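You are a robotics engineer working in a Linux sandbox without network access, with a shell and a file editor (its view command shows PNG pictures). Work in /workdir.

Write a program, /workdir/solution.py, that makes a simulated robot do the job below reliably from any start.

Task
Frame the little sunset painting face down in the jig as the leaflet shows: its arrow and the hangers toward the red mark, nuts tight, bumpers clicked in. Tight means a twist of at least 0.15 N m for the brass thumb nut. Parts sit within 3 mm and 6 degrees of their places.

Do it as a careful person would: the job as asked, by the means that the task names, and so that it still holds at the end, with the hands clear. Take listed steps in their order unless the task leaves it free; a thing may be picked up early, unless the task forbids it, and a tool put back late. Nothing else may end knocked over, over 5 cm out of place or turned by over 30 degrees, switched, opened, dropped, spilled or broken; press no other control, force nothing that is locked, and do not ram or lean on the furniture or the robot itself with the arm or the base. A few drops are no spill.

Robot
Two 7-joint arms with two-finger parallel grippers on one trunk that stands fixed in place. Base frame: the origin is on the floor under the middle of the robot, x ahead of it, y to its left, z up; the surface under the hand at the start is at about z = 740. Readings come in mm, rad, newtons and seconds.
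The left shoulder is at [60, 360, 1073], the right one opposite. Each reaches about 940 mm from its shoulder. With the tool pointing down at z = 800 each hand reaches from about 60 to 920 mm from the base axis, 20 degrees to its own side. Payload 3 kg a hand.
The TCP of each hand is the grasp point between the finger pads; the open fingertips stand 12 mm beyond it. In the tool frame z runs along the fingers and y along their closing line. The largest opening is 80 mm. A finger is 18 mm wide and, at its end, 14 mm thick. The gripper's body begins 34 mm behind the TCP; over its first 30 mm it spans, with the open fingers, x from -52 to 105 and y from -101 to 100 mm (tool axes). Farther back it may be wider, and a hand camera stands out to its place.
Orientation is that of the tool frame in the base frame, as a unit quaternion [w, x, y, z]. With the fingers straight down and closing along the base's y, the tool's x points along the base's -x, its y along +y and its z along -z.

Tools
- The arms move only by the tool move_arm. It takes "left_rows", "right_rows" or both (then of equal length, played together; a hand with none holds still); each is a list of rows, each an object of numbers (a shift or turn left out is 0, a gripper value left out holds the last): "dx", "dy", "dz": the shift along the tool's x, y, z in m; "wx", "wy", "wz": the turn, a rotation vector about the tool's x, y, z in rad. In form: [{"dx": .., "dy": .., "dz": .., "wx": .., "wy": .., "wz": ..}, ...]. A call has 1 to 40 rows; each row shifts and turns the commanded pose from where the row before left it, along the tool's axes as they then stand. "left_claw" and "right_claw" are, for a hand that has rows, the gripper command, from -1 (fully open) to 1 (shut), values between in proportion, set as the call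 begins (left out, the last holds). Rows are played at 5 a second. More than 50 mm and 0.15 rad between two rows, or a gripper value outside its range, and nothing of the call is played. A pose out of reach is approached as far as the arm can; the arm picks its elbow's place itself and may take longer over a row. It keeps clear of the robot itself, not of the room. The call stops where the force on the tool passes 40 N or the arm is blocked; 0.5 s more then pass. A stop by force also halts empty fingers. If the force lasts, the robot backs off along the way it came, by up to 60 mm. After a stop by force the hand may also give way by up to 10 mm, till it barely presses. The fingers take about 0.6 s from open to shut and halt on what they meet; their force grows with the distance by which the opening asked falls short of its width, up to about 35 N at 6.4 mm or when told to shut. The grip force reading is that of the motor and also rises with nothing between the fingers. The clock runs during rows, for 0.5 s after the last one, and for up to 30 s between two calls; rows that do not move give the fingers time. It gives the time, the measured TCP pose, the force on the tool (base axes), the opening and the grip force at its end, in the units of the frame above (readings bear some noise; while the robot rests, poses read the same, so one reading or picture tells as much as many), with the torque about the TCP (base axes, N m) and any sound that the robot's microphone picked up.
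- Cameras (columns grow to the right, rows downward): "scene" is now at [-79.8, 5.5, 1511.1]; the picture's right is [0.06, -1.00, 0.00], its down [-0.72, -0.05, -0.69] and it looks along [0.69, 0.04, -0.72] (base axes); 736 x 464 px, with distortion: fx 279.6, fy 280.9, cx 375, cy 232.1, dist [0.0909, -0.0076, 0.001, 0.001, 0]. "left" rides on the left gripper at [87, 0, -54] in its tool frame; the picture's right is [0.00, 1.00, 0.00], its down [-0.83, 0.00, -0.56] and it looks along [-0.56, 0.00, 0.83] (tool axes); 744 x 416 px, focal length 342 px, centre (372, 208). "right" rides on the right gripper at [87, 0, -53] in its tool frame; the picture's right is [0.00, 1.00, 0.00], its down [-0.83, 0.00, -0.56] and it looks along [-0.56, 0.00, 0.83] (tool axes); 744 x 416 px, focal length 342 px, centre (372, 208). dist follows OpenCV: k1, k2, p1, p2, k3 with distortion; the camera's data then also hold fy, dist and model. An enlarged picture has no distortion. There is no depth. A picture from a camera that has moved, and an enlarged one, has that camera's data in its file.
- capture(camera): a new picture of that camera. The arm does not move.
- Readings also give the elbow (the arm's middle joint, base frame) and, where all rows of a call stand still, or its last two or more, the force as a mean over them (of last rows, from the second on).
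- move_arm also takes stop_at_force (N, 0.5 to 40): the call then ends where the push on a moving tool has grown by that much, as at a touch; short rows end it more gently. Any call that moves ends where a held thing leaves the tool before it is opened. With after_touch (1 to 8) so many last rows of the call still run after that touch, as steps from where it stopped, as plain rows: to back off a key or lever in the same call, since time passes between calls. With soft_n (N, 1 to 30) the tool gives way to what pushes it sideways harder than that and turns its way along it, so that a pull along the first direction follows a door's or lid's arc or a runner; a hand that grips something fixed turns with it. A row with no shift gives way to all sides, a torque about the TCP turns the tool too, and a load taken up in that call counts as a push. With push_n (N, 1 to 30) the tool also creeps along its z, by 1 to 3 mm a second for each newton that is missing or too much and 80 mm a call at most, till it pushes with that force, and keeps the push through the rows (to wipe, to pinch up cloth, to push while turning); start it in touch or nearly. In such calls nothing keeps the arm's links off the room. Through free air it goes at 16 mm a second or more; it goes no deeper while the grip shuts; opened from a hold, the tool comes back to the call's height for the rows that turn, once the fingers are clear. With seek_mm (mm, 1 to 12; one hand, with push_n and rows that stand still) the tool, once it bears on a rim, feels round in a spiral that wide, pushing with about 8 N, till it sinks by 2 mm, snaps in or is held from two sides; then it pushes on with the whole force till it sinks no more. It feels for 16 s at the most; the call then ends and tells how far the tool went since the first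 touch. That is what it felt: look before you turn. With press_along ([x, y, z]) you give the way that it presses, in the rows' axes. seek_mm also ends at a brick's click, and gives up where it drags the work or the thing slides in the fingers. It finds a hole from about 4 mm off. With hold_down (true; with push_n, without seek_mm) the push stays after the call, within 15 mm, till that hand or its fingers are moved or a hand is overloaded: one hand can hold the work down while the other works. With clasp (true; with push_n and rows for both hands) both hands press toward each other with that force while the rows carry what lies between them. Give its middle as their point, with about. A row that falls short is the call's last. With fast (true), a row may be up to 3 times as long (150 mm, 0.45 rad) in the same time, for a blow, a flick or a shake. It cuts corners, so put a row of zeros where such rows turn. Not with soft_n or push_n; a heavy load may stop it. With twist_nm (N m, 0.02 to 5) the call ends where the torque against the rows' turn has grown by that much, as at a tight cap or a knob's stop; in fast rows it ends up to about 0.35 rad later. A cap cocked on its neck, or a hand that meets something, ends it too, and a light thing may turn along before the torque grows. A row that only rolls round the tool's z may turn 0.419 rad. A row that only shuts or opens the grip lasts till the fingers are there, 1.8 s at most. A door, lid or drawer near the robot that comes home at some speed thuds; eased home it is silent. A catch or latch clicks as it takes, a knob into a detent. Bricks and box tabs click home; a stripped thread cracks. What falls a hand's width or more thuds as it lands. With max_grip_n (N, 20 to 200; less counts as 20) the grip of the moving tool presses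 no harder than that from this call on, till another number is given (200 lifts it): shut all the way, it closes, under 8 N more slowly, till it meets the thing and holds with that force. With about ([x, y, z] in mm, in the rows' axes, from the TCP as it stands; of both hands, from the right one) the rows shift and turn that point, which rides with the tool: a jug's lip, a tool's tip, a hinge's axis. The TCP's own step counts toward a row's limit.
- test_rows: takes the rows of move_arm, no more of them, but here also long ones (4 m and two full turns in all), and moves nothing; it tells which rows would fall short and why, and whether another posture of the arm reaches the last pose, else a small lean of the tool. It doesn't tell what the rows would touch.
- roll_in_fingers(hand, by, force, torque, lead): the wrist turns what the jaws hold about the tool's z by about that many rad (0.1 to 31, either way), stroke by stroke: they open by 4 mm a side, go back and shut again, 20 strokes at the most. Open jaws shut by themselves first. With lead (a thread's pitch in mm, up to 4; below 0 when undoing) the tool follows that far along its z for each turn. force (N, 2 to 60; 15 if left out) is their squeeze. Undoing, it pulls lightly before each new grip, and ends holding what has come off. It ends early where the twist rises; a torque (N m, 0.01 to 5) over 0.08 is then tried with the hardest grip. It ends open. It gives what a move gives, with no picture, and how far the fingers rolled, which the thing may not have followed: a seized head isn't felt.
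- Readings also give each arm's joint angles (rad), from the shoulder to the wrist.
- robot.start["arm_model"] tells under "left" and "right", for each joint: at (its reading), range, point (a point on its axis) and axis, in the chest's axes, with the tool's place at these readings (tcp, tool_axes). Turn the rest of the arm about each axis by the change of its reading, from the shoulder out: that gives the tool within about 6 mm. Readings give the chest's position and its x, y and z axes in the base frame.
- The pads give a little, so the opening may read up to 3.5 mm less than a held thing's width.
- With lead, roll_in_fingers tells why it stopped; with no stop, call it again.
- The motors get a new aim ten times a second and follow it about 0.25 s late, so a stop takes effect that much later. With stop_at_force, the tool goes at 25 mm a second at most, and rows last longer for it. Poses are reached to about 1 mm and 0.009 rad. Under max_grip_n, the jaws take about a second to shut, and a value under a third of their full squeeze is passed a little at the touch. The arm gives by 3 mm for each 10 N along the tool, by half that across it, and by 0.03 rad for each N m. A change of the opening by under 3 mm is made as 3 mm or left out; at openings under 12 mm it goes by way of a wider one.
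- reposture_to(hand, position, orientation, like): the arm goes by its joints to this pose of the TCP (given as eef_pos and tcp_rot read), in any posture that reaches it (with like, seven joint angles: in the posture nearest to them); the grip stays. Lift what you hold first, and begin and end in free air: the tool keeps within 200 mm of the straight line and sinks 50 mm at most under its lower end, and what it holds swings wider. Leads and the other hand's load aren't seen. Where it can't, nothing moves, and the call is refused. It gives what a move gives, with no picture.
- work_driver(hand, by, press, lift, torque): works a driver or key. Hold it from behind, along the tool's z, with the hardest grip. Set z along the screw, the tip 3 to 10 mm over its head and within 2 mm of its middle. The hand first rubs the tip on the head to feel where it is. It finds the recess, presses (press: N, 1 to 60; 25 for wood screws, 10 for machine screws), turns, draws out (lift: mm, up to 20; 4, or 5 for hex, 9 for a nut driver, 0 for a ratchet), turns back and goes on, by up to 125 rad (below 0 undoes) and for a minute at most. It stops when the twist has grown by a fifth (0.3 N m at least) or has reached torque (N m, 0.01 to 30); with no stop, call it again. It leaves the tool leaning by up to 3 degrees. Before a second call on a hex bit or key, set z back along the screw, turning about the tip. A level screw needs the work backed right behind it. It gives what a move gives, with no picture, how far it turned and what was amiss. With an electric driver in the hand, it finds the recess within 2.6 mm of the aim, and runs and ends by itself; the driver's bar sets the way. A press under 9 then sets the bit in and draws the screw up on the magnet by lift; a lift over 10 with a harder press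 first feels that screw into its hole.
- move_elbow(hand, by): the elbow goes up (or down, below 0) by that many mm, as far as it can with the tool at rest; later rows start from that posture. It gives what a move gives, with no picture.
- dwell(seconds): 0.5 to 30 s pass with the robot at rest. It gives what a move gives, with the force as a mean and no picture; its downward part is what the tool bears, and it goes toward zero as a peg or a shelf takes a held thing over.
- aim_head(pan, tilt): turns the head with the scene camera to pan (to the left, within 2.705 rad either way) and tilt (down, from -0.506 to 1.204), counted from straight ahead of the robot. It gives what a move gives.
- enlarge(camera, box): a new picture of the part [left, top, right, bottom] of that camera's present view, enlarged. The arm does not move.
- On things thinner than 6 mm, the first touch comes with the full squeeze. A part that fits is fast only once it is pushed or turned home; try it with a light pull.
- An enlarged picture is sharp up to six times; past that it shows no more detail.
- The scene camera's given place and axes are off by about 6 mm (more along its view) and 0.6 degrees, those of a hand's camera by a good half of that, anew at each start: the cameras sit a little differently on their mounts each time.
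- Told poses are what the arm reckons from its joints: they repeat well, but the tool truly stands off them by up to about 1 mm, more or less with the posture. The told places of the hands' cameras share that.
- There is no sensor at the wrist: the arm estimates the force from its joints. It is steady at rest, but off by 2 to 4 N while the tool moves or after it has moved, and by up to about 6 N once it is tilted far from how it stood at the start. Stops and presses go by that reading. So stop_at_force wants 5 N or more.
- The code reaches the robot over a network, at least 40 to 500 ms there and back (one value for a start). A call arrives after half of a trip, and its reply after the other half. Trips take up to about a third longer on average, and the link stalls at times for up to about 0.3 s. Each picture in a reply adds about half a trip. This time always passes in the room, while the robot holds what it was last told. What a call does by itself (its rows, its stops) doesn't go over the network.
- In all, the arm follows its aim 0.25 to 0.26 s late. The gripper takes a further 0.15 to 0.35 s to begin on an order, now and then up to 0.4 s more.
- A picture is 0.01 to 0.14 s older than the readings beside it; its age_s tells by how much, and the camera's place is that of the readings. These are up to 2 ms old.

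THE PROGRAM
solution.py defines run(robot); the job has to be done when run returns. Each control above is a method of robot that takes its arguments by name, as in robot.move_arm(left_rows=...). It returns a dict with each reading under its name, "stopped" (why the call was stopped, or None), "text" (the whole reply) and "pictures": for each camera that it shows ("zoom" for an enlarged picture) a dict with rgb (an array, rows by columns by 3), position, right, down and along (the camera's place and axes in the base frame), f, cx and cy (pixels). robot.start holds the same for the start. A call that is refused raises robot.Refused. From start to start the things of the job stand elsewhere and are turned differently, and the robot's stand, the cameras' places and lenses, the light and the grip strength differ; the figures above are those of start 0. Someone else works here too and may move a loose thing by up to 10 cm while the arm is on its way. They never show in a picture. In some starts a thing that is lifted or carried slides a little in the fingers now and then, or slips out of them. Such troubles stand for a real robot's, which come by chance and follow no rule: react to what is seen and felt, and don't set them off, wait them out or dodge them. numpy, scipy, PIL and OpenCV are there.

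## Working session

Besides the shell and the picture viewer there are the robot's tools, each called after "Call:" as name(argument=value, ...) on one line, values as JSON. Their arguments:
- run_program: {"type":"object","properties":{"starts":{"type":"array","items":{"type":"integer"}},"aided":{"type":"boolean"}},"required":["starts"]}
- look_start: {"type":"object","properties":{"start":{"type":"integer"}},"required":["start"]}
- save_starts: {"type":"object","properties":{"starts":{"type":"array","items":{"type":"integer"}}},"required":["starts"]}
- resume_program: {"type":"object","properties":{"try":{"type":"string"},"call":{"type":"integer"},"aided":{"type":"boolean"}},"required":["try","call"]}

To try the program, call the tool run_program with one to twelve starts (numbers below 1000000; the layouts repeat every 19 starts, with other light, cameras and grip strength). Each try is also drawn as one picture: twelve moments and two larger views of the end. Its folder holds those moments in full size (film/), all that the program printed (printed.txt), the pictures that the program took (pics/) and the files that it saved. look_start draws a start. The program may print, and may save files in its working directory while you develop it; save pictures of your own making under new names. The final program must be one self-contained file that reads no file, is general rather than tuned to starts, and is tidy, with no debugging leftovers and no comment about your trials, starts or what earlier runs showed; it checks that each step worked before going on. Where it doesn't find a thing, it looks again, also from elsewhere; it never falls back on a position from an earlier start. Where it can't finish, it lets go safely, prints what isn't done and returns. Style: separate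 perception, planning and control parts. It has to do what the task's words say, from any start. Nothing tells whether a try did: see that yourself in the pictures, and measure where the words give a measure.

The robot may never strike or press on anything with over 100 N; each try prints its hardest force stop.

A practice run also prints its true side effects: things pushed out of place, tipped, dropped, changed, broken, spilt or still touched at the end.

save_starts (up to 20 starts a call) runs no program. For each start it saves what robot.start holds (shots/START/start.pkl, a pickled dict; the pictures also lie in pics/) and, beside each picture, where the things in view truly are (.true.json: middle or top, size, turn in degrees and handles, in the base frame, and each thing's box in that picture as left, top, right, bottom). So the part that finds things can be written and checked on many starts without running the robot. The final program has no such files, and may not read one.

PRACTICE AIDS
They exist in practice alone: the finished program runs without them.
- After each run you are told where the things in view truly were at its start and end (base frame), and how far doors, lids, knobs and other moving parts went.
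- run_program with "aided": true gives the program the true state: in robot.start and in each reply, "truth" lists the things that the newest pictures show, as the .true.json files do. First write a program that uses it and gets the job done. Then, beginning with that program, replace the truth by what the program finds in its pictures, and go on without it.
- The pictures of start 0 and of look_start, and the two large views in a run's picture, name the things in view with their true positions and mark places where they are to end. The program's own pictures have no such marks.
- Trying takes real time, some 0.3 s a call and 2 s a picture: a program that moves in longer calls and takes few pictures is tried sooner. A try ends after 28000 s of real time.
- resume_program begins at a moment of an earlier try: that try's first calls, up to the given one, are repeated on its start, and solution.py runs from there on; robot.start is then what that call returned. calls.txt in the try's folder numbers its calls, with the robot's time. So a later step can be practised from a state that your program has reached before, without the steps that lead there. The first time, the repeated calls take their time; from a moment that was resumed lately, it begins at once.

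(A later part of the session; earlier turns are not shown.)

```bash
cd /workdir; cat src/e_*.py
```

```text
# =============================================================================
# Perception: finding things.
# =============================================================================

def blobs(mask, least):
    """The pixels of each patch of a mask that has at least so many."""
    count, labels, stats, _ = cv2.connectedComponentsWithStats(mask.astype(np.uint8))
    return [np.argwhere(labels == k)[:, ::-1] for k in range(1, count) if stats[k, cv2.CC_STAT_AREA] >= least]


def opened(mask, size):
    return cv2.morphologyEx(mask.astype(np.uint8), cv2.MORPH_OPEN, np.ones((size, size), np.uint8))


def footprint(view, pixels, height):
    """The smallest rectangle round pixels on a level plane: its pose, x along its short side, and its sides."""
    (x, y), sides, angle = cv2.minAreaRect(view.onto(pixels, height)[:, :2].astype(np.float32))
    return shift(x, y, height) @ turn(Z, angle + 90 * (sides[0] > sides[1])), sorted(sides)


def find_jig(view, height):
    """The jig, found by its green felt."""
    red, green, blue = view.balanced.transpose(2, 0, 1)
    matches = []
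    for pixels in blobs(opened((green > 1.02 * red) & (green > 1.05 * blue) & (green < 0.75), 5), 3000):
        pose, sides = footprint(view, pixels, height)
        if 130 < sides[0] < 230 and 170 < sides[1] < 290:
            for guess in (pose, pose @ turn(Z, 180)):
                match = fit(Body(JIG, guess), [view], (14, 10, 8, 6, 4, 3, 2, 1.5), lying(guess, 10))
                mark = view.tints(carry(match.body.pose, [(106, 0, 0)]))[0]
                if match.support > 0.3 and mark[0] > 2 * mark[1]:
                    matches.append(match)
    return max(matches, key=lambda match: match.support).body if matches else None


def calibrate(jig, views):
    """Fits the jig and the mounts of the cameras to views from many sides."""
    views = [view for view in views if len(Trace(view, jig).chosen) > 250]
    mounts = list({view.mount: None for view in views})
    for reach, depths in ((14, (-12, -8, -4, 0, 4, 8, 12)), (6, (-3, 0, 3))):
        slacks = []
        for view in views:
            sight = unit(jig.middle - view.eye)
            best = hunt(view, [Body(JIG, shift(*depth * sight) @ jig.pose) for depth in depths], reach)[0][1]
            slacks.append(best.middle - jig.middle)
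        match = fit(jig, views, (3, 2, 2, 1.5, 1, 1), lying(jig.pose, 10), mounts=mounts, slacks=slacks)
        jig = match.body
    return match


def calibrate_fingers(view):
    """Finds where the fingers truly are in a view of them."""
    bare = copy.copy(view)
    bare.opening = None
    fingers = Body(finger_shape(round(view.opening)), view.tool)
    match = fit(fingers, [bare], (2, 1.5, 1, 0.7, 0.5, 0.4), Prior(view.tool, (2, 2, 2), (0.02,) * 3), play=0.01)
    if match.support > 0.5:
        view.mount.tool = inverse(view.told) @ placed(view.tool, match.body.pose[:3, 3])


def locate(view, views, guesses, reach, screens=(), tries=2):
    """The best fit of a large thing that lies within reach of one of the guesses."""
    found = hunt(view, guesses, reach, screens, density=min(1.0, 30 / reach))[:tries]
    coarse = (reach / 12,) if reach > 40 else ()
    views = [other for other in views if len(Trace(other, found[0][1], screens).chosen) > 30] or [view]
    matches = [fit(body, views, coarse + (4, 3, 2, 1.5, 1), lying(body.pose, 1), screens) for _, body in found]
    return max(matches, key=lambda match: match.evidence * match.support)


def clear_of(view, bodies):
    """The mask of the pixels that none of the bodies, nor a finger, covers."""
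    mask = np.ones(view.rgb.shape[:2], np.uint8)
    for body in (*view.screens, *bodies):
        for solid in body.shape.solids:
            corners = carry(body.pose, solid.corners)
            if np.all((corners - view.eye) @ view.pose[:3, 2] > 5):
                cv2.fillConvexPoly(mask, cv2.convexHull(np.round(view.project(corners)).astype(np.int32)), 0)
    return mask > 0


def patches(views, test, height, short, long, covered=()):
    """The footprints of the patches whose colour passes a test and whose sides lie in the given ranges."""
    for view in views:
        mask = test(*view.balanced.transpose(2, 0, 1)) & clear_of(view, covered)
        for pixels in blobs(opened(mask, 5), 800):
            pose, sides = footprint(view, pixels, height)
            if short[0] < sides[0] < short[1] and long[0] < sides[1] < long[1]:
                yield view, pose, sides


def find_bars(views, table, screens):
    """The fits of the dark bars that stand on the table, the best first."""
    def dark(red, green, blue):
        return (red + green + blue < 1.6) & (green < 1.03 * red) & (blue > 0.6 * red)

    bars = []
    for view, widest in [(view, widest) for widest in (70, 130) for view in views]:
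        hiding = [*screens, *(bar.body for bar in bars)]
        for _, pose, sides in patches([view], dark, table + 10, (18, widest), (90, 330), hiding):
            guesses = [set_down(shape, pose @ turn(Z, 90 + flip + yaw), (*pose[:2, 3], table))
                       for shape in (HANGER_BAR, SHORT_BAR) for flip in (0, 180) for yaw in np.arange(-9, 10, 1.5)]
            match = locate(view, views, guesses, max(sides[0] / 2, abs(230 - sides[1]) / 2) + 8, hiding, tries=4)
            match = named_bar(match, views, hiding) if match.support > 0.35 else match
            if match.support > 0.45 and not any(match.body.overlaps(body) for body in hiding):
                bars.append(match)
    return sorted(bars, key=lambda match: -match.support)


def named_bar(match, views, screens):
    """Tells the bars apart: the short ones by their ends, the long ones by the brass of the hangers."""
    other = HANGER_BAR if match.body.shape is SHORT_BAR else SHORT_BAR
    poses = [match.body.pose @ shift(side * np.ptp(FRAME_HALF)) for side in (-1, 1)]
    match = max([match] + [fit(Body(other, pose), views, (3, 2, 1.5, 1), lying(pose, 1), screens) for pose in poses],
                key=lambda each: each.support)
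    if match.body.shape is not SHORT_BAR:
        hangers = np.vstack([ring(circle(5, x, STUD_INSET, 8), BAR_HEIGHT + 2) for x in (-60, 60)])
        points = carry(match.body.pose, hangers)
        tints = np.vstack([view.tints(points[view.shows(points)]) for view in views])
        brass = np.sum(tints[:, 2] < 0.6 * tints[:, 1]) > 0.4 * len(tints)
        match.body.shape = HANGER_BAR if brass else DRILLED_BAR
    return match


def find_painting(views, table):
    """The painting face up on its rack. Its sky is pink and its sea blue."""
    def vivid(red, green, blue):
        colours = np.stack([red, green, blue])
        paint = (blue > 1.15 * green) | (blue > 1.4 * red) | (red > 2 * green)
        paint &= colours.max(0) > 1.25 * colours.min(0)
        return cv2.morphologyEx(paint.astype(np.uint8), cv2.MORPH_CLOSE, np.ones((9, 9), np.uint8)) > 0

    foot = table + RACK.high[2]
    for view, pose, _ in patches(views, vivid, foot + PAINTING_THICKNESS, (95, 165), (150, 220)):
        guesses = [set_down(PAINTING, pose @ turn(Z, yaw) @ turn(X, 180), (*pose[:2, 3], foot)) for yaw in range(-8, 9)]
        match = locate(view, views, guesses, 25)
        if match.support > 0.4:
            points = carry(match.body.pose, [(x, y, 0) for x in (-40, -30, 30, 40) for y in range(-75, 76, 15)])
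            tints = view.tints(points)
            warmth = tints[:, 0] / tints.sum(1)
            sea, sky = (np.median(half) for half in np.split(warmth, 2))
            return Body(PAINTING, match.body.pose @ turn(Z, 180 * (sea > sky)))
    return None


def find_board(views, table, screens):
    """The wooden board on which some of the parts lie."""
    def wooden(red, green, blue):
        return (red > 1.15 * green) & (green > 1.25 * blue)

    for view, pose, _ in patches(views, wooden, table + 8, (120, 200), (200, 300), screens):
        guesses = [set_down(BOARD, pose @ turn(Z, flip + yaw), (*pose[:2, 3], table))
                   for flip in (0, 180) for yaw in range(-8, 9)]
        match = locate(view, views, guesses, 30, screens)
        if match.support > 0.4:
            return match.body
    return None


def find_leaflet(view, jig):
    """The leaflet, which leans back behind the jig."""
    guesses = [Body(LEAFLET, jig.pose @ shift(260, 0, -JIG_THICKNESS) @ turn(Z, yaw) @ turn(Y, -60))
               for yaw in range(-24, 25, 3)]
    for reach in (170, 30):
        guess = hunt(view, guesses, reach, density=0.45 if reach > 100 else 1.0)[0][1]
        guesses = [Body(LEAFLET, placed(turn(Z, yaw) @ guess.pose, guess.pose[:3, 3])) for yaw in range(-5, 6)]
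    return locate(view, [view], guesses, 15).body


def find_easel_kit(views, jig):
    """The things of the next work place, which begins to the left of the bars."""
    guesses = [Body(EASEL_KIT, jig.pose @ shift(x, y, -JIG_THICKNESS) @ turn(Z, yaw))
               for x in range(-120, 121, 20) for y in range(560, 721, 20) for yaw in (-2, 0, 2)]
    views = sorted(views, key=lambda view: -view.eye[1])[:2]
    match = max((locate(view, views, guesses, 15) for view in views), key=lambda match: match.merit)
    return match.body if match.support > 0.3 else None


def ground_under(points, bodies, table):
    """The height of the nearest surface under each point."""
    points = np.asarray(points, float)
    ground = np.full(points.shape[:-1], table)
    for body in bodies:
        for solid in body.shape.solids:
            if np.linalg.norm((points - carry(body.pose, solid.middle))[..., :2], axis=-1).min() < solid.radius:
                planes = solid.planes @ inverse(body.pose)
                rise = np.where(np.abs(planes[:, 2]) < 1e-6, 1e-6, planes[:, 2])
                heights = -(points[..., :2] @ planes[:, :2].T + planes[:, 3]) / rise
                top, bottom = heights[..., rise > 0].min(-1), heights[..., rise < 0].max(-1)
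                ground = np.where((bottom < top) & (bottom < points[..., 2]), np.maximum(ground, top), ground)
    return ground[()]


def rested(body, bodies, table):
    """A body as it comes to rest over the same spot, tipping where the ground is uneven."""
    middle, attitude, step = body.middle, placed(body.pose, (0, 0, 0)), 6.0
    spokes = body.shape.feelers - body.shape.middle
    while step > 0.5:
        attitudes = np.array([attitude] + [turn(axis, step) @ attitude for axis in ring(circle(1, sides=8), 0)])
        points = middle + spokes @ attitudes[:, :3, :3].transpose(0, 2, 1)
        lifts = np.max(ground_under(points + 6 * Z, bodies, table) - points[..., 2], axis=1)
        best = lifts.argmin() if lifts.min() < lifts[0] - 0.01 else 0
        attitude, step = attitudes[best], step if best else step / 3
    return Body(body.shape, placed(attitude, middle + lifts[0] * Z) @ shift(*-body.shape.middle))


def screening(bodies):
    """Those of the bodies that stand high enough to hide a part."""
    return [body for body in bodies if body.shape not in (JIG, BOARD, LEAFLET)]


def odd_spots(view, known, table):
    """The places on the ground where a view shows edges of several directions that no known body accounts for."""
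    scale = view.scale(view.onto(view.size / 2, table))
    dx, dy = (cv2.Sobel(view.image, cv2.CV_32F, *order, scale=0.25) for order in ((1, 0), (0, 1)))
    xx, xy, yy = (np.sum(a * b, axis=2) for a, b in ((dx, dx), (dx, dy), (dy, dy)))
    firm = np.clip((np.sqrt(xx + yy) / (view.image.mean(2) + 25) - 0.04) / 0.08, 0, 1)
    patterned = [body for body in known if body.shape in (*LIES, LEAFLET, EASEL_KIT) or body.pose[2, 2] < 0]
    free = clear_of(view, patterned).astype(np.uint8)
    for body in known:
        trace = Trace(view, body)
        half = trace.along * (0.6 * body.shape.spacing * trace.scale)[:, None]
        cv2.polylines(free, np.round(np.stack([trace.pixels - half, trace.pixels + half], 1)).astype(np.int32), False, 0)
    weight = firm * cv2.erode(free, np.ones((2 * round(0.8 * scale + 1) + 1,) * 2, np.uint8)) / (xx + yy + 1e-6)
    xx, xy, yy = (cv2.GaussianBlur(weight * term, (0, 0), 6 * scale) for term in (xx, xy, yy))
    oddness = scale * ((xx + yy) / 2 - np.hypot((xx - yy) / 2, xy))
    spots = []
    for y, x in np.argwhere((oddness == ndimage.maximum_filter(oddness, round(12 * scale))) & (oddness > 0.11)):
        ray = view.onto(np.tile((x, y), (45, 1)), table + np.arange(52.0, 7, -1)[:, None])
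        ground = ground_under(ray, known, table)
        first = np.argmax(ground >= ray[:, 2] - 8.01)
        spots.append((oddness[y, x], np.r_[ray[first, :2], ground[first]]))
    return spots


def colour_class(tints):
    """Which kinds of part could have each of these colours."""
    red, green, blue = tints.T
    yellow = (blue < 0.62 * green) & (green > 0.68 * red) & (green < 1.08 * red)
    glare = (tints.min(1) > 0.7) & (blue < 1.02 * green)
    return {PEG: yellow, NUT: yellow | glare & (green > 1.0),
            CLIP: (tints.min(1) > 0.78 * tints.max(1)) & (green > 0.5),
            BUMPER: (blue > 0.45 * green) & (blue < 0.9 * green) & (green > 0.58 * red) & (green < 0.92 * red)}


def colour_support(body, views, screens=(), points=None):
    """The share of a body's inner points, or of the given ones, that show in its own colour."""
    points = body.inner if points is None else points
    tints = np.vstack([view.tints(points[view.shows(points, screens=screens)]) for view in views])
    return np.mean(colour_class(tints)[body.shape]) if len(tints) else 0.0


def coloured_top(body, views, screens):
    """Whether a level body's colour shows where its top should be."""
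    points = body.inner
    points[:, 2] = body.corners[:, 2].max()
    return colour_support(body, views, screens, points) > 0.6


def propped(views, body, ground, table, screens):
    """The score and body that suit the views best when a part is let lean on the edges near it."""
    for yaws, radii in (((-14, -7, 0, 7, 14), (3, 6)), ((-3, 0, 3), (1.5,))):
        middle = body.middle
        offsets = np.vstack([np.zeros(3)] + [ring(circle(radius, sides=6), 0) for radius in radii])
        bodies = [rested(Body(body.shape, shift(*middle + offset) @ turn(Z, yaw) @ shift(*-middle) @ body.pose),
                         ground, table) for yaw in yaws for offset in offsets]
        scores = np.mean([[score for score, _ in slid(view, bodies, 1.5, screens)] for view in views[:3]], axis=0)
        body = bodies[scores.argmax()]
    return scores.max(), body


def grounded(match, views, known, table):
    """The fit of the same body at rest on what lies under it, if the views bear that out."""
    ground = [other for other in known if other.shape not in LIES and other.clearance(match.body) < 10]
    rest = rested(match.body, ground, table)
    if stance(rest)[2] < 2:
        rest = laid_flat(rest, ground_under(rest.middle, ground, table))
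    if angle_apart(rest.pose, match.body.pose) < 12 and abs(rest.middle[2] - match.body.middle[2]) < 3.5:
        settled = fit(rest, views, (2, 1.5, 1, 0.7, 0.5), lying(rest.pose, 0.02), screening(known))
        if settled.support > np.mean(match.supports[:len(views)]) - 0.12:
            return settled
    return match


def recognise(views, spot, shapes, known, table, reach):
    """The best fit of a small part near a spot on the ground, or None. views[0] is searched."""
    screens = screening(known)
    ground = [body for body in known if body.shape not in LIES and body.gap(spot[None], 50) < 50]

    def fitted(found):
        for _, body in best_first(found)[:3]:
            match = fit(body, views, (3, 2.5, 2, 1.5, 1, 1), Prior(body.pose, (5, 5, 2), (8, 8, 15)), screens)
            match.support *= min(1.0, colour_support(match.body, views, screens) / 0.6)
            match.support *= min(1.0, match.evidence / (3.5 * body.shape.radius))
            yield match

    matches = []
    for shape in shapes:
        found = []
        for tip, headings in LIES[shape]:
            guesses = [set_down(shape, turn(Z, yaw) @ tip, spot) for yaw in headings]
            ranked = hunt(views[0], guesses, reach, screens, density=1.6)
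            found += ranked[:1] + [pair for pair in ranked if angle_apart(pair[1].pose, ranked[0][1].pose) > 90][:1]
        found = [pair for pair in found if pair[0] > 0.2 and colour_support(pair[1], views[:1], screens) > 0.35]
        flat = list(fitted(found))
        if shape not in ROUND and 0.3 < max((match.support for match in flat), default=0) < 0.75:
            uneven = [body for _, body in best_first(found)[:4]
                      if np.abs(ground_under(body.corners + 6 * Z, ground, table) - spot[2]).max() > 2]
            matches += fitted([propped(views, body, ground, table, screens) for body in uneven])
        matches += flat
    return max(matches, key=lambda match: match.merit, default=None)


def views_of(point, views, screens, most=4):
    """The views that show a place best, one for each camera position."""
    around = point + ring(circle(16, sides=8), 6)
    ranked = []
    for view in views:
        share = np.mean(view.shows(around, screens=screens))
        if share > 0.3:
            ranked.append((share ** 2 * view.scale(point) * unit(view.eye - point)[2], view))
    chosen = []
    for _, view in best_first(ranked):
        if all(np.linalg.norm(view.eye - other.eye) > 20 for other in chosen):
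            chosen.append(view)
    return chosen[:most]


def find_small(views, known, table, wanted):
    """The fits of the small parts that the views show beside the known bodies, the best first."""
    spots = best_first(pair for view in views for pair in odd_spots(view, known, table))
    matches, tried, screens = [], [], screening(known)
    for _, spot in spots:
        if not wanted(spot) or any(np.linalg.norm(spot - other) < 9 for other in tried):
            continue
        tried.append(spot)
        chosen = views_of(spot, views, screens)
        if chosen and not any(match.body.gap(spot[None] + 6 * Z) < 4 for match in matches if match.support > 0.6):
            classes = colour_class(chosen[0].tints(spot + np.vstack([ring(circle(r, sides=12), 8) for r in (3, 6, 9)])))
            match = recognise(chosen, spot, [shape for shape in LIES if classes[shape].mean() > 0.07], known, table, 17)
            if match and match.support > 0.4 and match.balance > 0.45 and not any(map(match.body.overlaps, known)):
                match.body = grounded(match, chosen, known, table).body
                matches.append(match)
    kept = []
    for match in sorted(matches, key=lambda match: -match.merit):
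        if not any(match.body.overlaps(other.body) for other in kept):
            kept.append(match)
    return kept


def refit(views, body, known, table, thorough):
    """The fit of a loose thing that should lie about where body does. views[0] is the newest.
    A thorough search also tries the other ways in which it could lie."""
    view, screens = views[0], screening(known)
    if body.shape in LIES:
        guess = hunt(view, [body], 4, screens)[0][1]
        matches = [fit(guess, views, (2, 1.5, 1, 0.7), Prior(body.pose, (5, 5, 1), (4, 4, 15)), screens, play=0.6)]
        if thorough:
            spot = np.r_[body.middle[:2], ground_under(body.middle, known, table)]
            matches += filter(None, [recognise(views, spot, [body.shape], known, table, 15)])
        match = max(matches, key=lambda match: match.merit)
    else:
        match = locate(view, [view], [body], 12 if thorough else 6, screens)
    match = grounded(match, [view], known, table)
    match.support = match.supports[0]
    match.body.pose = alike(match.body, body.pose)
    return match


def sighted(view, body, screens, along=(1.5, 1.5, 0.02), about=(0.02, 0.02, 0.3)):
    """A known body as it shows from the present posture of an arm."""
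    return fit(body, [view], (2.5, 2, 1.5, 1, 0.7, 0.5), Prior(body.pose, along, about), screens, play=0.01)
```

```bash
cd /workdir; cat src/f_*.py src/g_*.py
```

```text
# =============================================================================
# Planning: the postures of an arm.
# =============================================================================

class Chain:
    """The kinematics of one arm, worked out for many postures at once."""

    REST = np.array([0.0, 0.1, 0.0, 2.1, 0.0, 0.9, -0.8])
    STIFFNESS = np.array([0.4, 0.2, 1.0, 0.1, 1.0, 0.2, 0.02])
    STRETCHED = 0.55  # the elbow's angle beyond which the arm is too straight to steer
    ACROSS = 240.0    # how far the hand may go over to the side where the other arm waits

    def __init__(self, model, chest):
        self.at = np.array(model["at"])
        self.limits = np.array(model["range"])
        self.limits[3, 0] = self.STRETCHED
        self.points = carry(chest, model["point"])
        self.axes = unit(np.array(model["axis"]) @ chest[:3, :3].T)
        self.tool = chest @ from_axes(*model["tool_axes"], model["tcp"])
        self.crossers = np.cross(np.eye(3), self.axes[:, None])

    def forward(self, joints):
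        """The tool's poses, and a point and the direction of each joint's axis."""
        angles = (np.atleast_2d(joints) - self.at)[:, :, None, None]
        turns = np.eye(3) + np.sin(angles) * self.crossers + (1 - np.cos(angles)) * (self.crossers @ self.crossers)
        pose = np.tile(np.eye(4), (len(angles), 1, 1))
        link = pose.copy()
        points, axes = [], []
        for k in range(7):
            points.append(pose[:, :3, :3] @ self.points[k] + pose[:, :3, 3])
            axes.append(pose[:, :3, :3] @ self.axes[k])
            link[:, :3, :3] = turns[:, k]
            link[:, :3, 3] = self.points[k] - turns[:, k] @ self.points[k]
            pose = pose @ link
        return pose @ self.tool, np.stack(points, 1), np.stack(axes, 1)

    def room(self, joints):
        """How far each joint is from its nearer stop, in rad."""
        return np.minimum(joints - self.limits[:, 0], self.limits[:, 1] - joints)

    def strain(self, joints):
        """How awkward postures are."""
        cramped = np.maximum(0.55 - self.room(joints), 0)
        return np.sum(self.STIFFNESS * (joints - self.REST) ** 2 + 12 * cramped ** 2, axis=-1)

    def follow(self, poses, joints, rounds=30, relax=0.25):
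        """Postures that reach poses, found from the given ones, and whether they do."""
        joints = np.array(np.broadcast_to(joints, (len(poses), 7)))
        for k in range(rounds + 1):
            now, points, axes = self.forward(joints)
            twist = Rotation.from_matrix(poses[:, :3, :3] @ now[:, :3, :3].transpose(0, 2, 1)).as_rotvec()
            error = np.c_[(poses[:, :3, 3] - now[:, :3, 3]) / 300, twist]
            if k == rounds:
                return joints, np.abs(error).max(1) < 0.004
            slopes = np.concatenate([np.cross(axes, now[:, None, :3, 3] - points) / 300, axes], axis=2)
            cramped = np.maximum(0.55 - self.room(joints), 0) * np.sign(joints - self.limits.mean(1))
            ease = -relax * np.clip(self.STIFFNESS * (joints - self.REST) + 12 * cramped, -0.5, 0.5)
            ease *= k < rounds - 6
            wanted = error - np.einsum("nij,ni->nj", slopes, ease)
            square = slopes.transpose(0, 2, 1) @ slopes + 1e-3 * np.eye(6)
            step = ease + (slopes @ np.linalg.solve(square, wanted[..., None]))[..., 0]
            step /= np.maximum(1, np.abs(step).max(1, keepdims=True) / 0.5)
            joints = np.clip(joints + step, self.limits[:, 0] + 0.06, self.limits[:, 1] - 0.06)

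    def solve(self, poses):
        """The easiest posture for each pose and its strain, which is infinite out of reach."""
        poses, back = np.unique(np.round(np.reshape(poses, (-1, 4, 4)), 4) + 0.0, axis=0, return_inverse=True)
        seeds = np.tile(self.REST, (2, len(poses), 1))
        seeds[:, :, 6] = [[-2.3], [0.7]]
        joints, reached = self.follow(np.tile(poses, (2, 1, 1)), seeds.reshape(-1, 7))
        strain = np.where(reached, self.strain(joints), np.inf).reshape(2, -1)
        strain[:, poses[:, 1, 3] * np.sign(self.points[0, 1]) < -self.ACROSS] = np.inf
        best = (strain.argmin(0)[back.ravel()], back.ravel())
        return joints.reshape(2, -1, 7)[best], strain[best]




# =============================================================================
# Planning: what is where, and where it belongs.
# =============================================================================

# The leaflet's steps. Sides count counter-clockwise from the red mark, and a corner follows its side.
STEPS = [(HANGER_BAR, [("bar", 0)]), (DRILLED_BAR, [("bar", 2)]), (SHORT_BAR, [("bar", 1), ("bar", 3)])] + [
    (shape, [(NAMES[shape], k) for k in range(KIT[shape])]) for shape in (PEG, PAINTING, CLIP, NUT, BUMPER)]
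MITRE_EASE = 0.6  # how far each bar is set outward, so that the mitres have some room
PROUD = {PEG: 9.0, NUT: 9.0, BUMPER: 6.0}  # how high these may stand before they are pressed home or tightened


class Setback(Exception):
    """Something did not go as planned. Things may lie otherwise than thought round the point."""

    def __init__(self, message, point=None):
        super().__init__(message)
        self.point = point


@dataclass(eq=False)
class Part(Body):
    """A loose part with the views that showed it, and how well they did."""
    support: float = 1.0
    views: list = field(default_factory=list)
    failures: int = 0

    @property
    def certain(self):
        return self.support > 0.55


def pocket_between(first, second):
    """A peg's pose in the pocket of two bars, and how far the pocket's halves are apart along and across it."""
    inset = POCKET_INSET / math.sqrt(2)
    a, b = (carry(bar.pose, (sign * (bar.shape.high[0] - inset), inset, BAR_HEIGHT - PEG.high[2]))
            for bar, sign in ((first, 1), (second, -1)))
    pose = shift(*(a + b) / 2) @ turn(Z, heading(first.pose[:3, 0] + second.pose[:3, 0]))
    return pose, ((b - a) @ pose[:3, :3])[:2]


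class World:
    """What is known of the table and the things on it."""

    def __init__(self, jig):
        self.jig = jig
        self.fixtures = [jig]        # things that are to stay where they are
        self.loose = []              # parts that are not built in
        self.built = {}              # parts that are, by their place
        self.fast = set()            # the places whose part is pressed home or tight
        self.span_table()

    @property
    def table(self):
        return self.jig.pose[2, 3] - JIG_THICKNESS

    def bodies(self, *but):
        every = self.fixtures + list(self.built.values()) + [part for part in self.loose if part.certain]
        return [body for body in every if body not in but]

    def screens(self, *but):
        return screening(self.bodies(*but))

    def missing(self, shape):
        return KIT[shape] - sum(body.shape is shape for body in self.bodies())

    def clearance(self, body, *but, beyond=12.0):
        gaps = [body.clearance(other, beyond) for other in self.bodies(*but)]
        return min(body.corners[:, 2].min() - self.table, beyond, *gaps)

    def admits(self, tool, opening, *but, heights=(0, 10, 25, 50)):
        """Whether the hand can come down to a pose without touching anything."""
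        return all(self.clearance(Body(shape, raised(tool, height)), *but, beyond=gap + 1) > gap
                   for height in heights for shape, gap in ((finger_shape(round(opening)), 0.6), (PALM, 3.0)))

    def step(self):
        """The kind of part that is due and the places that lack one, or None when all are built in."""
        for shape, places in STEPS:
            lacking = [place for place in places if place not in self.built]
            if lacking:
                return shape, lacking
        return None

    def hosts(self, place):
        """The bars that take up the part of a place."""
        kind, k = place
        sides = {"bar": (), "peg": (k, k + 1), "painting": range(4), "bumper": (2,)}.get(kind, (k,))
        return [self.built["bar", side % 4] for side in sides]

    def goal(self, place):
        """The pose of the part that belongs in a place."""
        (kind, k), hosts = place, self.hosts(place)
        if kind == "bar":
            return self.jig.pose @ turn(Z, 90 * k) @ shift(FRAME_HALF[k % 2] + MITRE_EASE) @ turn(Z, 90)
        if kind == "peg":
            return pocket_between(*hosts)[0]
        if kind == "painting":
            along = sum((bar.pose @ turn(Z, -90 * side - 90))[:3, 0] for side, bar in enumerate(hosts))
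            pose = placed(turn(Z, heading(along)), self.jig.pose[:3, 3])
            middles = carry(inverse(pose), [bar.pose[:3, 3] for bar in hosts])
            return pose @ shift(middles[::2, 0].mean(), middles[1::2, 1].mean(), LIP_HEIGHT)
        top = hosts[0].pose @ shift(0, STUD_INSET, BAR_HEIGHT)
        if kind == "bumper":
            return top @ shift((1 - 2 * k) * HOLE_OFFSET, 0, BUMPER.high[2] - HOLE_DEPTH)
        return top @ shift(z=CLIP.high[2] if kind == "nut" else 0) @ turn(Z, 90)

    def sits(self, body, place):
        """Whether a body is in a place, though perhaps not yet all the way down."""
        goal = self.goal(place)
        pose = alike(body, goal)
        x, y, z = (inverse(goal) @ pose)[:3, 3]
        return math.hypot(x, y) < 2.5 and -3 < z < PROUD.get(body.shape, 3) and angle_apart(pose, goal) < 5

    def about_jig(self, point):
        """Whether a point is within the work place that has the jig in its middle."""
        return np.all(np.abs(carry(inverse(self.jig.pose), point)[:2] - (10, 30)) < (250, 580))

    def span_table(self):
        """Takes note that the table spans all the things on it. Its edges run like those of the jig."""
        corners = carry(inverse(self.jig.pose), np.vstack([body.corners for body in self.bodies()]))
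        feet = corners[corners[:, 2] < 10]
        self.top = Solid(carry(self.jig.pose, box_corners(*zip(feet.min(0)[:2], feet.max(0)[:2]), (-100, 100))))

    def in_jig(self, part):
        """Whether a part lies where the frame is to be built."""
        corners = carry(inverse(self.jig.pose), part.corners)
        return np.any(np.all(np.abs(corners[:, :2]) < FRAME_HALF + 4, axis=1))

    def free_spots(self, part, avoided=()):
        """Places on the table and the board with room for a part: pairs of a point and the room round it."""
        cell, low = 4.0, self.top.corners[:, :2].min(0) - 20
        size = np.ceil((self.top.corners[:, :2].max(0) + 20 - low) / cell).astype(int)
        surfaces = [(self.top.corners, self.table)]
        surfaces += [(body.corners, self.table + 8) for body in self.fixtures if body.shape is BOARD]
        solids = [carry(body.pose, solid.corners)
                  for body in (*self.bodies(part), *avoided) for solid in body.shape.solids]
        spots = []
        for outline, height in surfaces:
            mask = np.zeros(size[::-1], np.uint8)
            for points, value in [(outline, 1)] + [(each, 0) for each in solids if each[:, 2].max() > height + 3]:
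                cv2.fillConvexPoly(mask, cv2.convexHull(np.round((points[:, :2] - low) / cell).astype(np.int32)), value)
            room = cv2.distanceTransform(mask, cv2.DIST_L2, 5) * cell
            while room.max() > part.shape.radius + 9:
                row, column = np.unravel_index(room.argmax(), room.shape)
                spots.append((np.r_[low + cell * np.array([column, row]), height], float(room.max())))
                cv2.circle(room, (int(column), int(row)), round(45 / cell), 0, -1)
        return spots
```

```bash
cd /workdir; cat src/h_*.py
```

```text
# =============================================================================
# Planning: how to take hold of a part, and where to put it down.
# =============================================================================

@dataclass(eq=False)
class Grip:
    """The tool's pose in a part's frame, and the width of the part between the pads."""
    tool: np.ndarray
    width: float
    cost: float = 0.0


@dataclass(eq=False)
class Plan:
    """Which arm takes a part and how, and where it goes. Without a place, it is only put down elsewhere."""
    part: Part
    arm: object
    grip: Grip
    opening: float
    place: tuple = None
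    goal: np.ndarray = None


@dataclass(eq=False)
class Drag:
    """Which arm sets its shut fingertips on a part, the tool's pose as they touch, and the way that they draw it."""
    part: Part
    arm: object
    tool: np.ndarray
    way: np.ndarray


def leaning(yaw, lean):
    """The tool pointing down, but leaning so that its camera rises."""
    return turn(Z, yaw) @ turn(Y, lean) @ DOWN


def grips_from_above(tip, yaws, width, cost=0.0):
    """Grips with the middle of the fingertips at a point of the part."""
    return [Grip(shift(*tip) @ shift(z=6 * abs(math.sin(math.radians(lean)))) @ leaning(yaw, lean)
                 @ shift(z=-FINGER_TIP), width, cost + abs(lean) / 15) for yaw in yaws for lean in (0, -12, 12, -24, 24)]


# The grips with which a part can be built in.
GRIPS = {
    **{bar: [grip for x in (0, -30, 30, -55, 55) if abs(x) < bar.high[0] - 55
             for grip in grips_from_above((x, BAR_WIDTH / 2, 7), (0, 180), BAR_WIDTH, abs(x) / 20)] for bar in BARS},
    PEG: grips_from_above((0, 0, -0.5), (0, 180), 10.5) + grips_from_above((0, 0, -0.5), (90, 270), 22, 3),
    CLIP: grips_from_above((2, 0, 0), (0, 180), 14) + grips_from_above((2, 0, 1), (0, 180), 14, 2),
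    NUT: grips_from_above((0, 0, 3), range(0, 360, 30), 21.8),
    PAINTING: grips_from_above((0, 0, 6.5), (0, 180), CROSSBAR),
    BUMPER: grips_from_above((0, 0, 1), range(0, 360, 30), 14),
}
# The lines along which the fingers can close on a part: a point, the direction, the width and a cost.
HANDLES = {
    **{bar: [((x, BAR_WIDTH / 2, 13), Y, BAR_WIDTH, abs(x) / 20) for x in (0, -30, 30, -50, 50)] for bar in BARS},
    PEG: [((0, 0, 0), X, 22, 0), ((0, 0, 0), Y, 10.5, 0.5), ((0, 0, 0), Z, 13, 0)],
    CLIP: [((x, 0, 2.85), Y, 14, abs(x - 2) / 15) for x in (2, 17, -9)]
          + [((4.3, 0, 2.85), X, 42, 0.5), ((6, 0, 2.85), Z, 5.7, 1)],
    NUT: [((0, 0, 5.5), Z, 11, 2)],
    BUMPER: [((0, 0, 0), Z, 17, 1)],
}
LEANS = (0, -7, 7, -14, 14, -24, 24, 36, 46)
LEAN_LIMITS = (-32, 46)  # beyond these the camera or the hand's body meets the table


def handles(part):
    found = list(HANDLES.get(part.shape, ()))
    if part.shape in ROUND:
        up = part.pose[2, :3]
        yaws = range(0, 180, 30) if abs(up[2]) > 0.97 else [heading(up) + 90]
        middle = (0, 0, 7.1 if part.shape is NUT else 0)
        found += [(middle, turn(Z, yaw)[:3, 0], 2 * part.shape.high[0], 0) for yaw in yaws]
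    return found


def lowest(shape, pose):
    return carry(pose, shape.corners)[:, 2].min()


def loose_grips(part):
    """The grips with which a part can be lifted as it lies."""
    grips = []
    for point, axis, width, cost in handles(part):
        point, line = carry(part.pose, point), part.pose[:3, :3] @ axis
        highest = point[2] + (1.5 if part.shape is PEG else -1)
        for y, lean in itertools.product((line, -line) if abs(line[2]) < 0.35 else (), LEANS):
            z = unit(y * y[2] - Z)
            tool = from_axes(np.cross(y, z), y, z, point) @ turn(Y, lean) @ shift(z=-3)
            tips = lowest(finger_shape(round(width + 7)), tool)
            least = max(0.0, lowest(part.shape, part.pose) + 1.3 - tips)
            grips += [Grip(inverse(part.pose) @ raised(tool, least + more), width, cost + abs(lean) / 25 + more / 3)
                      for more in np.arange(0, 8, 1.5) if not more or tips + least + more < highest]
    return grips


def opening_for(world, part, grip):
    """How far the fingers can be open on their way down to a grip, or None if they cannot get there."""
    for spare in (12, 7):
        if world.admits(part.pose @ grip.tool, grip.width + spare, part):
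            return grip.width + spare
    return None


def habit(arm, tools):
    """A cost that keeps a new plan near the one that an arm is following, and off those that went wrong."""
    return np.array([0.3 * min(1.0, angle_apart(tool, arm.pose) / 20) + 0.3 * arm.parked
                     + sum(distance(tool, bad) < 12 and angle_apart(tool, bad) < 18 for bad in arm.mishaps)
                     for tool in tools])


def upright(part):
    """Whether a part stands as it is built in, but for its heading."""
    _, lack, angle = stance(part)
    return lack == 0 and angle < 15


def plan_direct(world, arms, part, places):
    """A grip with which one arm can both take a part and build it in at one of the places."""
    if not upright(part):
        return None
    if part.pose[2, 2] < 0:
        part.pose = part.pose @ turn(X, 180)
    spins = range(0, 360, 30) if part.shape in ROUND else (0, 180) if part.shape is PEG else (0,)
    ends = [(place, world.goal(place) @ turn(Z, spin)) for place in places for spin in spins]
    grips = GRIPS[part.shape]
    picks = np.array([part.pose @ grip.tool for grip in grips])
    costs = []
    for arm in arms:
        pick = arm.chain.solve(picks)[1] + [grip.cost for grip in grips] + habit(arm, picks)
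        seat = arm.chain.solve([goal @ grip.tool for grip in grips for _, goal in ends])[1]
        costs.append(pick[:, None] + 2 * seat.reshape(len(grips), -1))
    costs, openings = np.array(costs), {}
    for a, g, e in zip(*np.unravel_index(np.argsort(costs, axis=None), costs.shape)):
        if costs[a, g, e] > 12:
            break
        if g not in openings:
            openings[g] = opening_for(world, part, grips[g])
        if openings[g] and world.admits(raised(ends[e][1] @ grips[g].tool, 8), grips[g].width + 8, part):
            return Plan(part, arms[a], grips[g], openings[g], *ends[e])
    return None


def rests(shape, grip):
    """The ways to put down a part in a grip: the quarter turns that it then lacks,
    the tool's lean, and the angle by which the part has to settle by itself."""
    for up, lack in stances(shape, np.cross(grip.tool[:3, 1], Z)):
        x, y, z = up @ grip.tool[:3, :3]
        needed = math.degrees(math.atan2(x, -z))
        lean = float(np.clip(needed, *LEAN_LIMITS))
        if abs(y) < 0.25 and abs(needed - lean) < 15:
            yield lack, lean, abs(needed - lean)


def pick_options(world, arms, part):
    """The ways to lift a part and put it down again, the best first: the quarter turns
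    that it then lacks, a plan without a goal, and the tool's lean at the end."""
    grips, options, openings = loose_grips(part), [], {}
    picks = [part.pose @ grip.tool for grip in grips]
    for arm in arms if grips else ():
        for grip, strain in zip(grips, arm.chain.solve(picks)[1] + habit(arm, picks)):
            options += [(20 * lack + settling / 4 + abs(lean) / 40 + grip.cost + strain, lack, arm, grip, lean)
                        for lack, lean, settling in rests(part.shape, grip) if strain < 9]
    for _, lack, arm, grip, lean in sorted(options, key=lambda option: option[0]):
        if grip not in openings:
            openings[grip] = opening_for(world, part, grip)
        if openings[grip]:
            yield lack, Plan(part, arm, grip, openings[grip]), lean


def landings(world, plan, lean, spots):
    """The poses in which a plan's arm can let its part go at the spots, the best first.
    spots are pairs of a point and a cost."""
    part, grip = plan.part, plan.grip
    goal = set_down(part.shape, leaning(0, lean) @ inverse(grip.tool), (0, 0, 0.3)).pose
    goal = raised(goal, max(0.0, 1.3 - lowest(finger_shape(round(grip.width)), goal @ grip.tool)))
    goals = [shift(*point) @ turn(Z, yaw) @ goal for point, _ in spots for yaw in range(0, 360, 30)]
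    if goals:
        costs = plan.arm.chain.solve(np.array(goals) @ grip.tool)[1] + np.repeat([cost for _, cost in spots], 12)
        for k in np.argsort(costs):
            if (costs[k] < 14 and world.admits(goals[k] @ grip.tool, grip.width + 14, part)
                    and world.clearance(Body(part.shape, raised(goals[k], 8)), part) > 6):
                yield goals[k], spots[k // 12][0]


def rated_spots(world, part, takers):
    """The free spots, each with a cost that is low if it is roomy, near and easy for one of the takers."""
    spots = world.free_spots(part, hook_room(world))
    if not spots:
        return []
    tools = [shift(*point + 15 * Z) @ leaning(yaw, 0) for point, _ in spots for yaw in (-60, 0, 60)]
    strains = np.min([arm.chain.solve(tools)[1].reshape(-1, 3).min(1) for arm in takers], axis=0)
    return [(point, min(strain, 6) + max(0, 55 - room) / 12 + np.linalg.norm(point - part.middle) / 400)
            for (point, room), strain in zip(spots, strains)]


@contextlib.contextmanager
def supposing(part, pose):
    """Lets the planning try out a part at another pose."""
    before, part.pose = part.pose, pose
    try:
        yield
    finally:
        part.pose = before


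def plan_shift(world, arms, part, places=None):
    """A way to put a part down at a free spot, as nearly upright as can be. If it is
    due at one of the places, it has to be a step nearer to that from there."""
    def leads_on(goal, ground, lack):
        with supposing(part, laid_flat(Body(part.shape, goal), ground).pose):
            if lack:
                return next(pick_options(world, arms, part), (lack,))[0] < lack
            return plan_direct(world, arms, part, places) is not None

    seats = [world.goal(place) @ shift(z=15) @ leaning(yaw, 0) for place in places or () for yaw in range(0, 360, 90)]
    takers = [arm for arm in arms if seats and arm.chain.solve(seats)[1].min() < 4] or arms
    spots, tried = rated_spots(world, part, takers), collections.Counter()
    for lack, plan, lean in pick_options(world, arms, part):
        tried[plan.arm, lack] += 1
        if tried[plan.arm, lack] <= 2:
            for goal, point in itertools.islice(landings(world, plan, lean, spots), 12):
                if not places or leads_on(goal, point[2], lack):
                    plan.goal = goal
                    return plan
    return None


def plan_room(world, arms, part):
    """A move that takes away a neighbour that keeps the fingers from a part."""
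    gaps = {other: part.clearance(other, 60) for other in world.loose
            if other is not part and other.certain and other.shape in HANDLES}
    for other in sorted((other for other in gaps if gaps[other] < 60), key=gaps.get):
        with supposing(other, raised(other.pose, -200)):
            helps = any(pick_options(world, arms, part))
        plan = helps and plan_shift(world, arms, other)
        if plan:
            return plan
    return None


def touches(world, arms, part):
    """The arms and the poses with which shut fingertips can rest on a part, the best first."""
    fingers, options = finger_shape(0), []
    spots = [part.middle] + [carry(part.pose, (x, 0, 2.85)) for x in (-8, 16) if part.shape is CLIP]
    for yaw, lean, aside, spot in itertools.product(range(0, 360, 30), LEANS, (0, -9, 9), spots):
        corners = carry(leaning(yaw, lean), fingers.corners)
        tip = corners[corners[:, 2] < corners[:, 2].min() + 0.01].mean(0)
        top = np.r_[spot[:2], ground_under(spot + 30 * Z, [part], world.table)]
        options.append((abs(lean) / 15 + abs(aside) / 6 + np.linalg.norm(spot - part.middle) / 10,
                        shift(*top - tip) @ leaning(yaw, lean) @ shift(y=aside)))
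    tools = [tool for _, tool in options]
    rated = [(cost + strain, arm, tool) for arm in arms
             for (cost, tool), strain in zip(options, arm.chain.solve(tools)[1] + habit(arm, tools)) if strain < 9]
    for _, arm, tool in sorted(rated, key=lambda option: option[0]):
        if Body(fingers, tool).clearance(part) > -2 and world.admits(raised(tool, -1), 0, part):
            yield arm, tool


def drag_ways(world, arms, part):
    """The ways along which a part can slide into the open: first those that end where it can be gripped."""
    others = [body for body in world.bodies(part) if body.clearance(part, 140) < 140]
    ground = ground_under(part.middle, others, world.table)
    walls = [Solid(np.vstack([corners, corners - 100 * Z])) for body in others for solid in body.shape.solids
             for corners in [carry(body.pose, solid.corners)] if corners[:, 2].max() > ground + 2]
    feelers, turns, options = carry(part.pose, part.shape.feelers), range(0, 360, 15), []
    if part.shape in ROUND and stance(part)[1] == 1:
        turns = heading(part.pose[:3, 2]) + np.array([-15, 0, 15, 165, 180, 195])
    for degrees, length in itertools.product(turns, (20, 35, 55, 80, 110)):
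        way = length * turn(Z, degrees)[:3, 0]
        end = part.middle + way
        gaps = [min([24] + [wall.gap(feelers + k * way).min() for wall in walls]) for k in np.linspace(0, 1, length // 5)]
        level = np.ptp([ground, *ground_under(end + ring(circle(part.shape.radius), 0), others, world.table)]) < 2
        if min(gaps) >= min(gaps[0], 2) - 0.5 and level and world.top.gap(end[None])[0] < 0:
            stretch = min(np.linalg.norm((end - arm.chain.points[0])[:2]) for arm in arms)
            options.append((length / 8 - gaps[-1] + max(0, stretch - 740), way))
    ways = [way for _, way in sorted(options, key=lambda option: option[0])[:20]]
    for way in ways:
        with supposing(part, laid_flat(Body(part.shape, shift(*way) @ part.pose), ground).pose):
            good = any(pick_options(world, arms, part))
        if good:
            yield way
    yield from ways


def plan_drag(world, arms, part):
    """A way to draw a small part into the open."""
    holds = list(itertools.islice(touches(world, arms, part), 25)) if part.shape in LIES else ()
    for way in drag_ways(world, arms, part) if holds else ():
        for arm, tool in holds:
            path = [shift(*way * k - Z) @ tool for k in (0.25, 0.5, 0.75, 1)]
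            if arm.chain.solve(path)[1].max() < 9 and all(world.admits(pose, 0, part, heights=(0, 25)) for pose in path):
                return Drag(part, arm, tool, way)
    return None


def plan_for(world, arms, parts, places=None):
    """The next move that brings one of the parts to one of the places, or nearer to it.
    Without places, the move that gets it out of the way."""
    parts = sorted(parts, key=lambda part: (part.failures, part.middle[1]))
    plans = itertools.chain((plan_direct(world, arms, part, places) for part in parts if places),
                            (plan_shift(world, arms, part, places) for part in parts),
                            (plan_room(world, arms, part) for part in parts),
                            (plan_drag(world, arms, part) for part in parts))
    plan = next(filter(None, plans), None)
    if plan is None:
        parts[0].failures += 1
        raise Setback(f"neither hand gets at the {NAMES[parts[0].shape]}", parts[0].middle)
    return plan


def plan_upright(world, arms, point, opening, *but):
    """The arm and the pose with which the tool stands upright at a point most easily."""
    tools = [shift(*point) @ leaning(yaw, 0) for yaw in range(0, 360, 30)]
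    options = [(cost, arm, tool) for arm in arms
               for cost, tool in zip(arm.chain.solve(tools)[1] + habit(arm, tools), tools) if np.isfinite(cost)]
    for _, arm, tool in sorted(options, key=lambda option: option[0]):
        if world.admits(raised(tool, 3), opening, *but):
            return arm, tool
    raise Setback("neither hand gets at the frame", point)


def sight(target, span, yaw, lean):
    """The tool's pose from which its camera looks at a target, leaning from the vertical."""
    camera = leaning(yaw, angle_between(CAMERA[:3, 2], Z) - lean) @ CAMERA
    return placed(camera, target) @ shift(z=-span) @ inverse(CAMERA)


def plan_sight(world, arms, target, span, ways):
    """The arm and pose that look at a target most easily. ways are triples of yaw, lean and cost."""
    tools = [sight(target, span, yaw, lean) for yaw, lean, _ in ways]
    options = []
    for arm in arms:
        joints, strain = arm.chain.solve(tools)
        costs = strain + [cost for *_, cost in ways] + 0.1 * np.abs(joints - arm.joints).max(1)
        options += [(cost, arm, tool) for cost, tool in zip(costs, tools) if np.isfinite(cost)]
    for _, arm, tool in sorted(options, key=lambda option: option[0]):
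        if world is None or world.clearance(Body(PALM, tool), beyond=30) >= 30:
            return arm, tool
    return None, None


def from_above(yaw):
    return [(yaw, lean, (lean / 15) ** 2) for lean in range(-30, 31, 10)]


def slanting(yaw, lean):
    return [(yaw + turned, lean + more, abs(turned) / 20 + more / 10) for turned in (-20, 0, 20) for more in (0, 10, 20)]


# The painting lies face up on its rack. One hand hooks a finger under its end, tips it up,
# grips it and holds it out. The other takes it by the crossbar on its back.

def pitched(pitch):
    """The tool pointing along x and pitched down, with one finger above the other."""
    along, _, up = turn(Y, pitch)[:3, :3].T
    return from_axes(np.cross(up, along), up, along)


def hook_path(painting, aside):
    """The tool's poses that put the lower finger under the painting's right end, and tip it up."""
    inward = painting.pose[:3, 1] * np.sign(painting.pose[1, 1])
    edge = (shift(*painting.pose[:3, 3] - PAINTING_THICKNESS * Z) @ turn(Z, heading(inward))
            @ shift(-PAINTING_HALF[1], aside))
    pivot, depth, steep, flat = PAINTING_HALF[1] + 46.7, 10.0, 48.0, 26.0

    def tool(tilt, pitch, below=0.0, back=0.0):
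        prop = carry(shift(pivot) @ turn(Y, tilt), (depth - back - pivot, 0, -below))
        return edge @ shift(*prop) @ pitched(pitch) @ shift(0, 40, 6.5)

    return ([tool(0, steep, -22, 50), tool(0, steep, 3, depth + 4), tool(0, steep, 3)]
            + [tool(11 * k, steep + (flat - steep) * k) for k in np.linspace(0, 1, 5)])


def hook_bodies(painting, aside):
    return [Body(shape, tool) for tool in hook_path(painting, aside) for shape in (finger_shape(80), PALM)]


def hook_room(world):
    """The space that is to be kept free for taking the painting off its rack."""
    return [body for part in world.loose if part.shape is PAINTING and not upright(part) for body in hook_bodies(part, 0)]


def plan_hook(world, arms, painting):
    """The arm that hooks the painting, how far aside from the middle of its end, and the parts in the way."""
    options = []
    for arm, aside in itertools.product(arms, (0, -15, 15, -30, 30)):
        strain = arm.chain.solve(hook_path(painting, aside))[1].max()
        touched = [other for other in world.bodies(painting) if np.isfinite(strain)
                   and min(body.clearance(other, 5) for body in hook_bodies(painting, aside)) < 3]
        if np.isfinite(strain) and all(other in world.loose for other in touched):
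            options.append((strain + abs(aside) / 15 + 4 * len(touched), arm, aside, touched))
    return min(options, key=lambda option: option[0])[1:] if options else None


def plan_handover(world, giver, taker):
    """Where one arm holds the painting out, and the grip with which the other takes it."""
    tools = np.array([shift(x, 0, world.table + 280) @ turn(Z, yaw) @ pitched(pitch) @ turn(Z, 180)
                      for x in (500, 600, 700) for yaw in (-30, 0, 30, 45, 60) for pitch in (30, 45)])
    joints, strain = giver.chain.solve(tools)
    strain = strain + 0.5 * np.abs(joints - giver.joints).max(1)
    options = []
    for grip in GRIPS[PAINTING]:
        seat = taker.chain.solve([world.goal(("painting", 0)) @ grip.tool])[1][0]
        costs = strain + grip.cost + 2 * seat + np.maximum(
            *(taker.chain.solve(tools @ giver.load.pose @ grip.tool @ shift(z=-back))[1] for back in (0, 100)))
        options.append((costs.min(), tools[costs.argmin()], grip))
    return min(options, key=lambda option: option[0])[1:]
```

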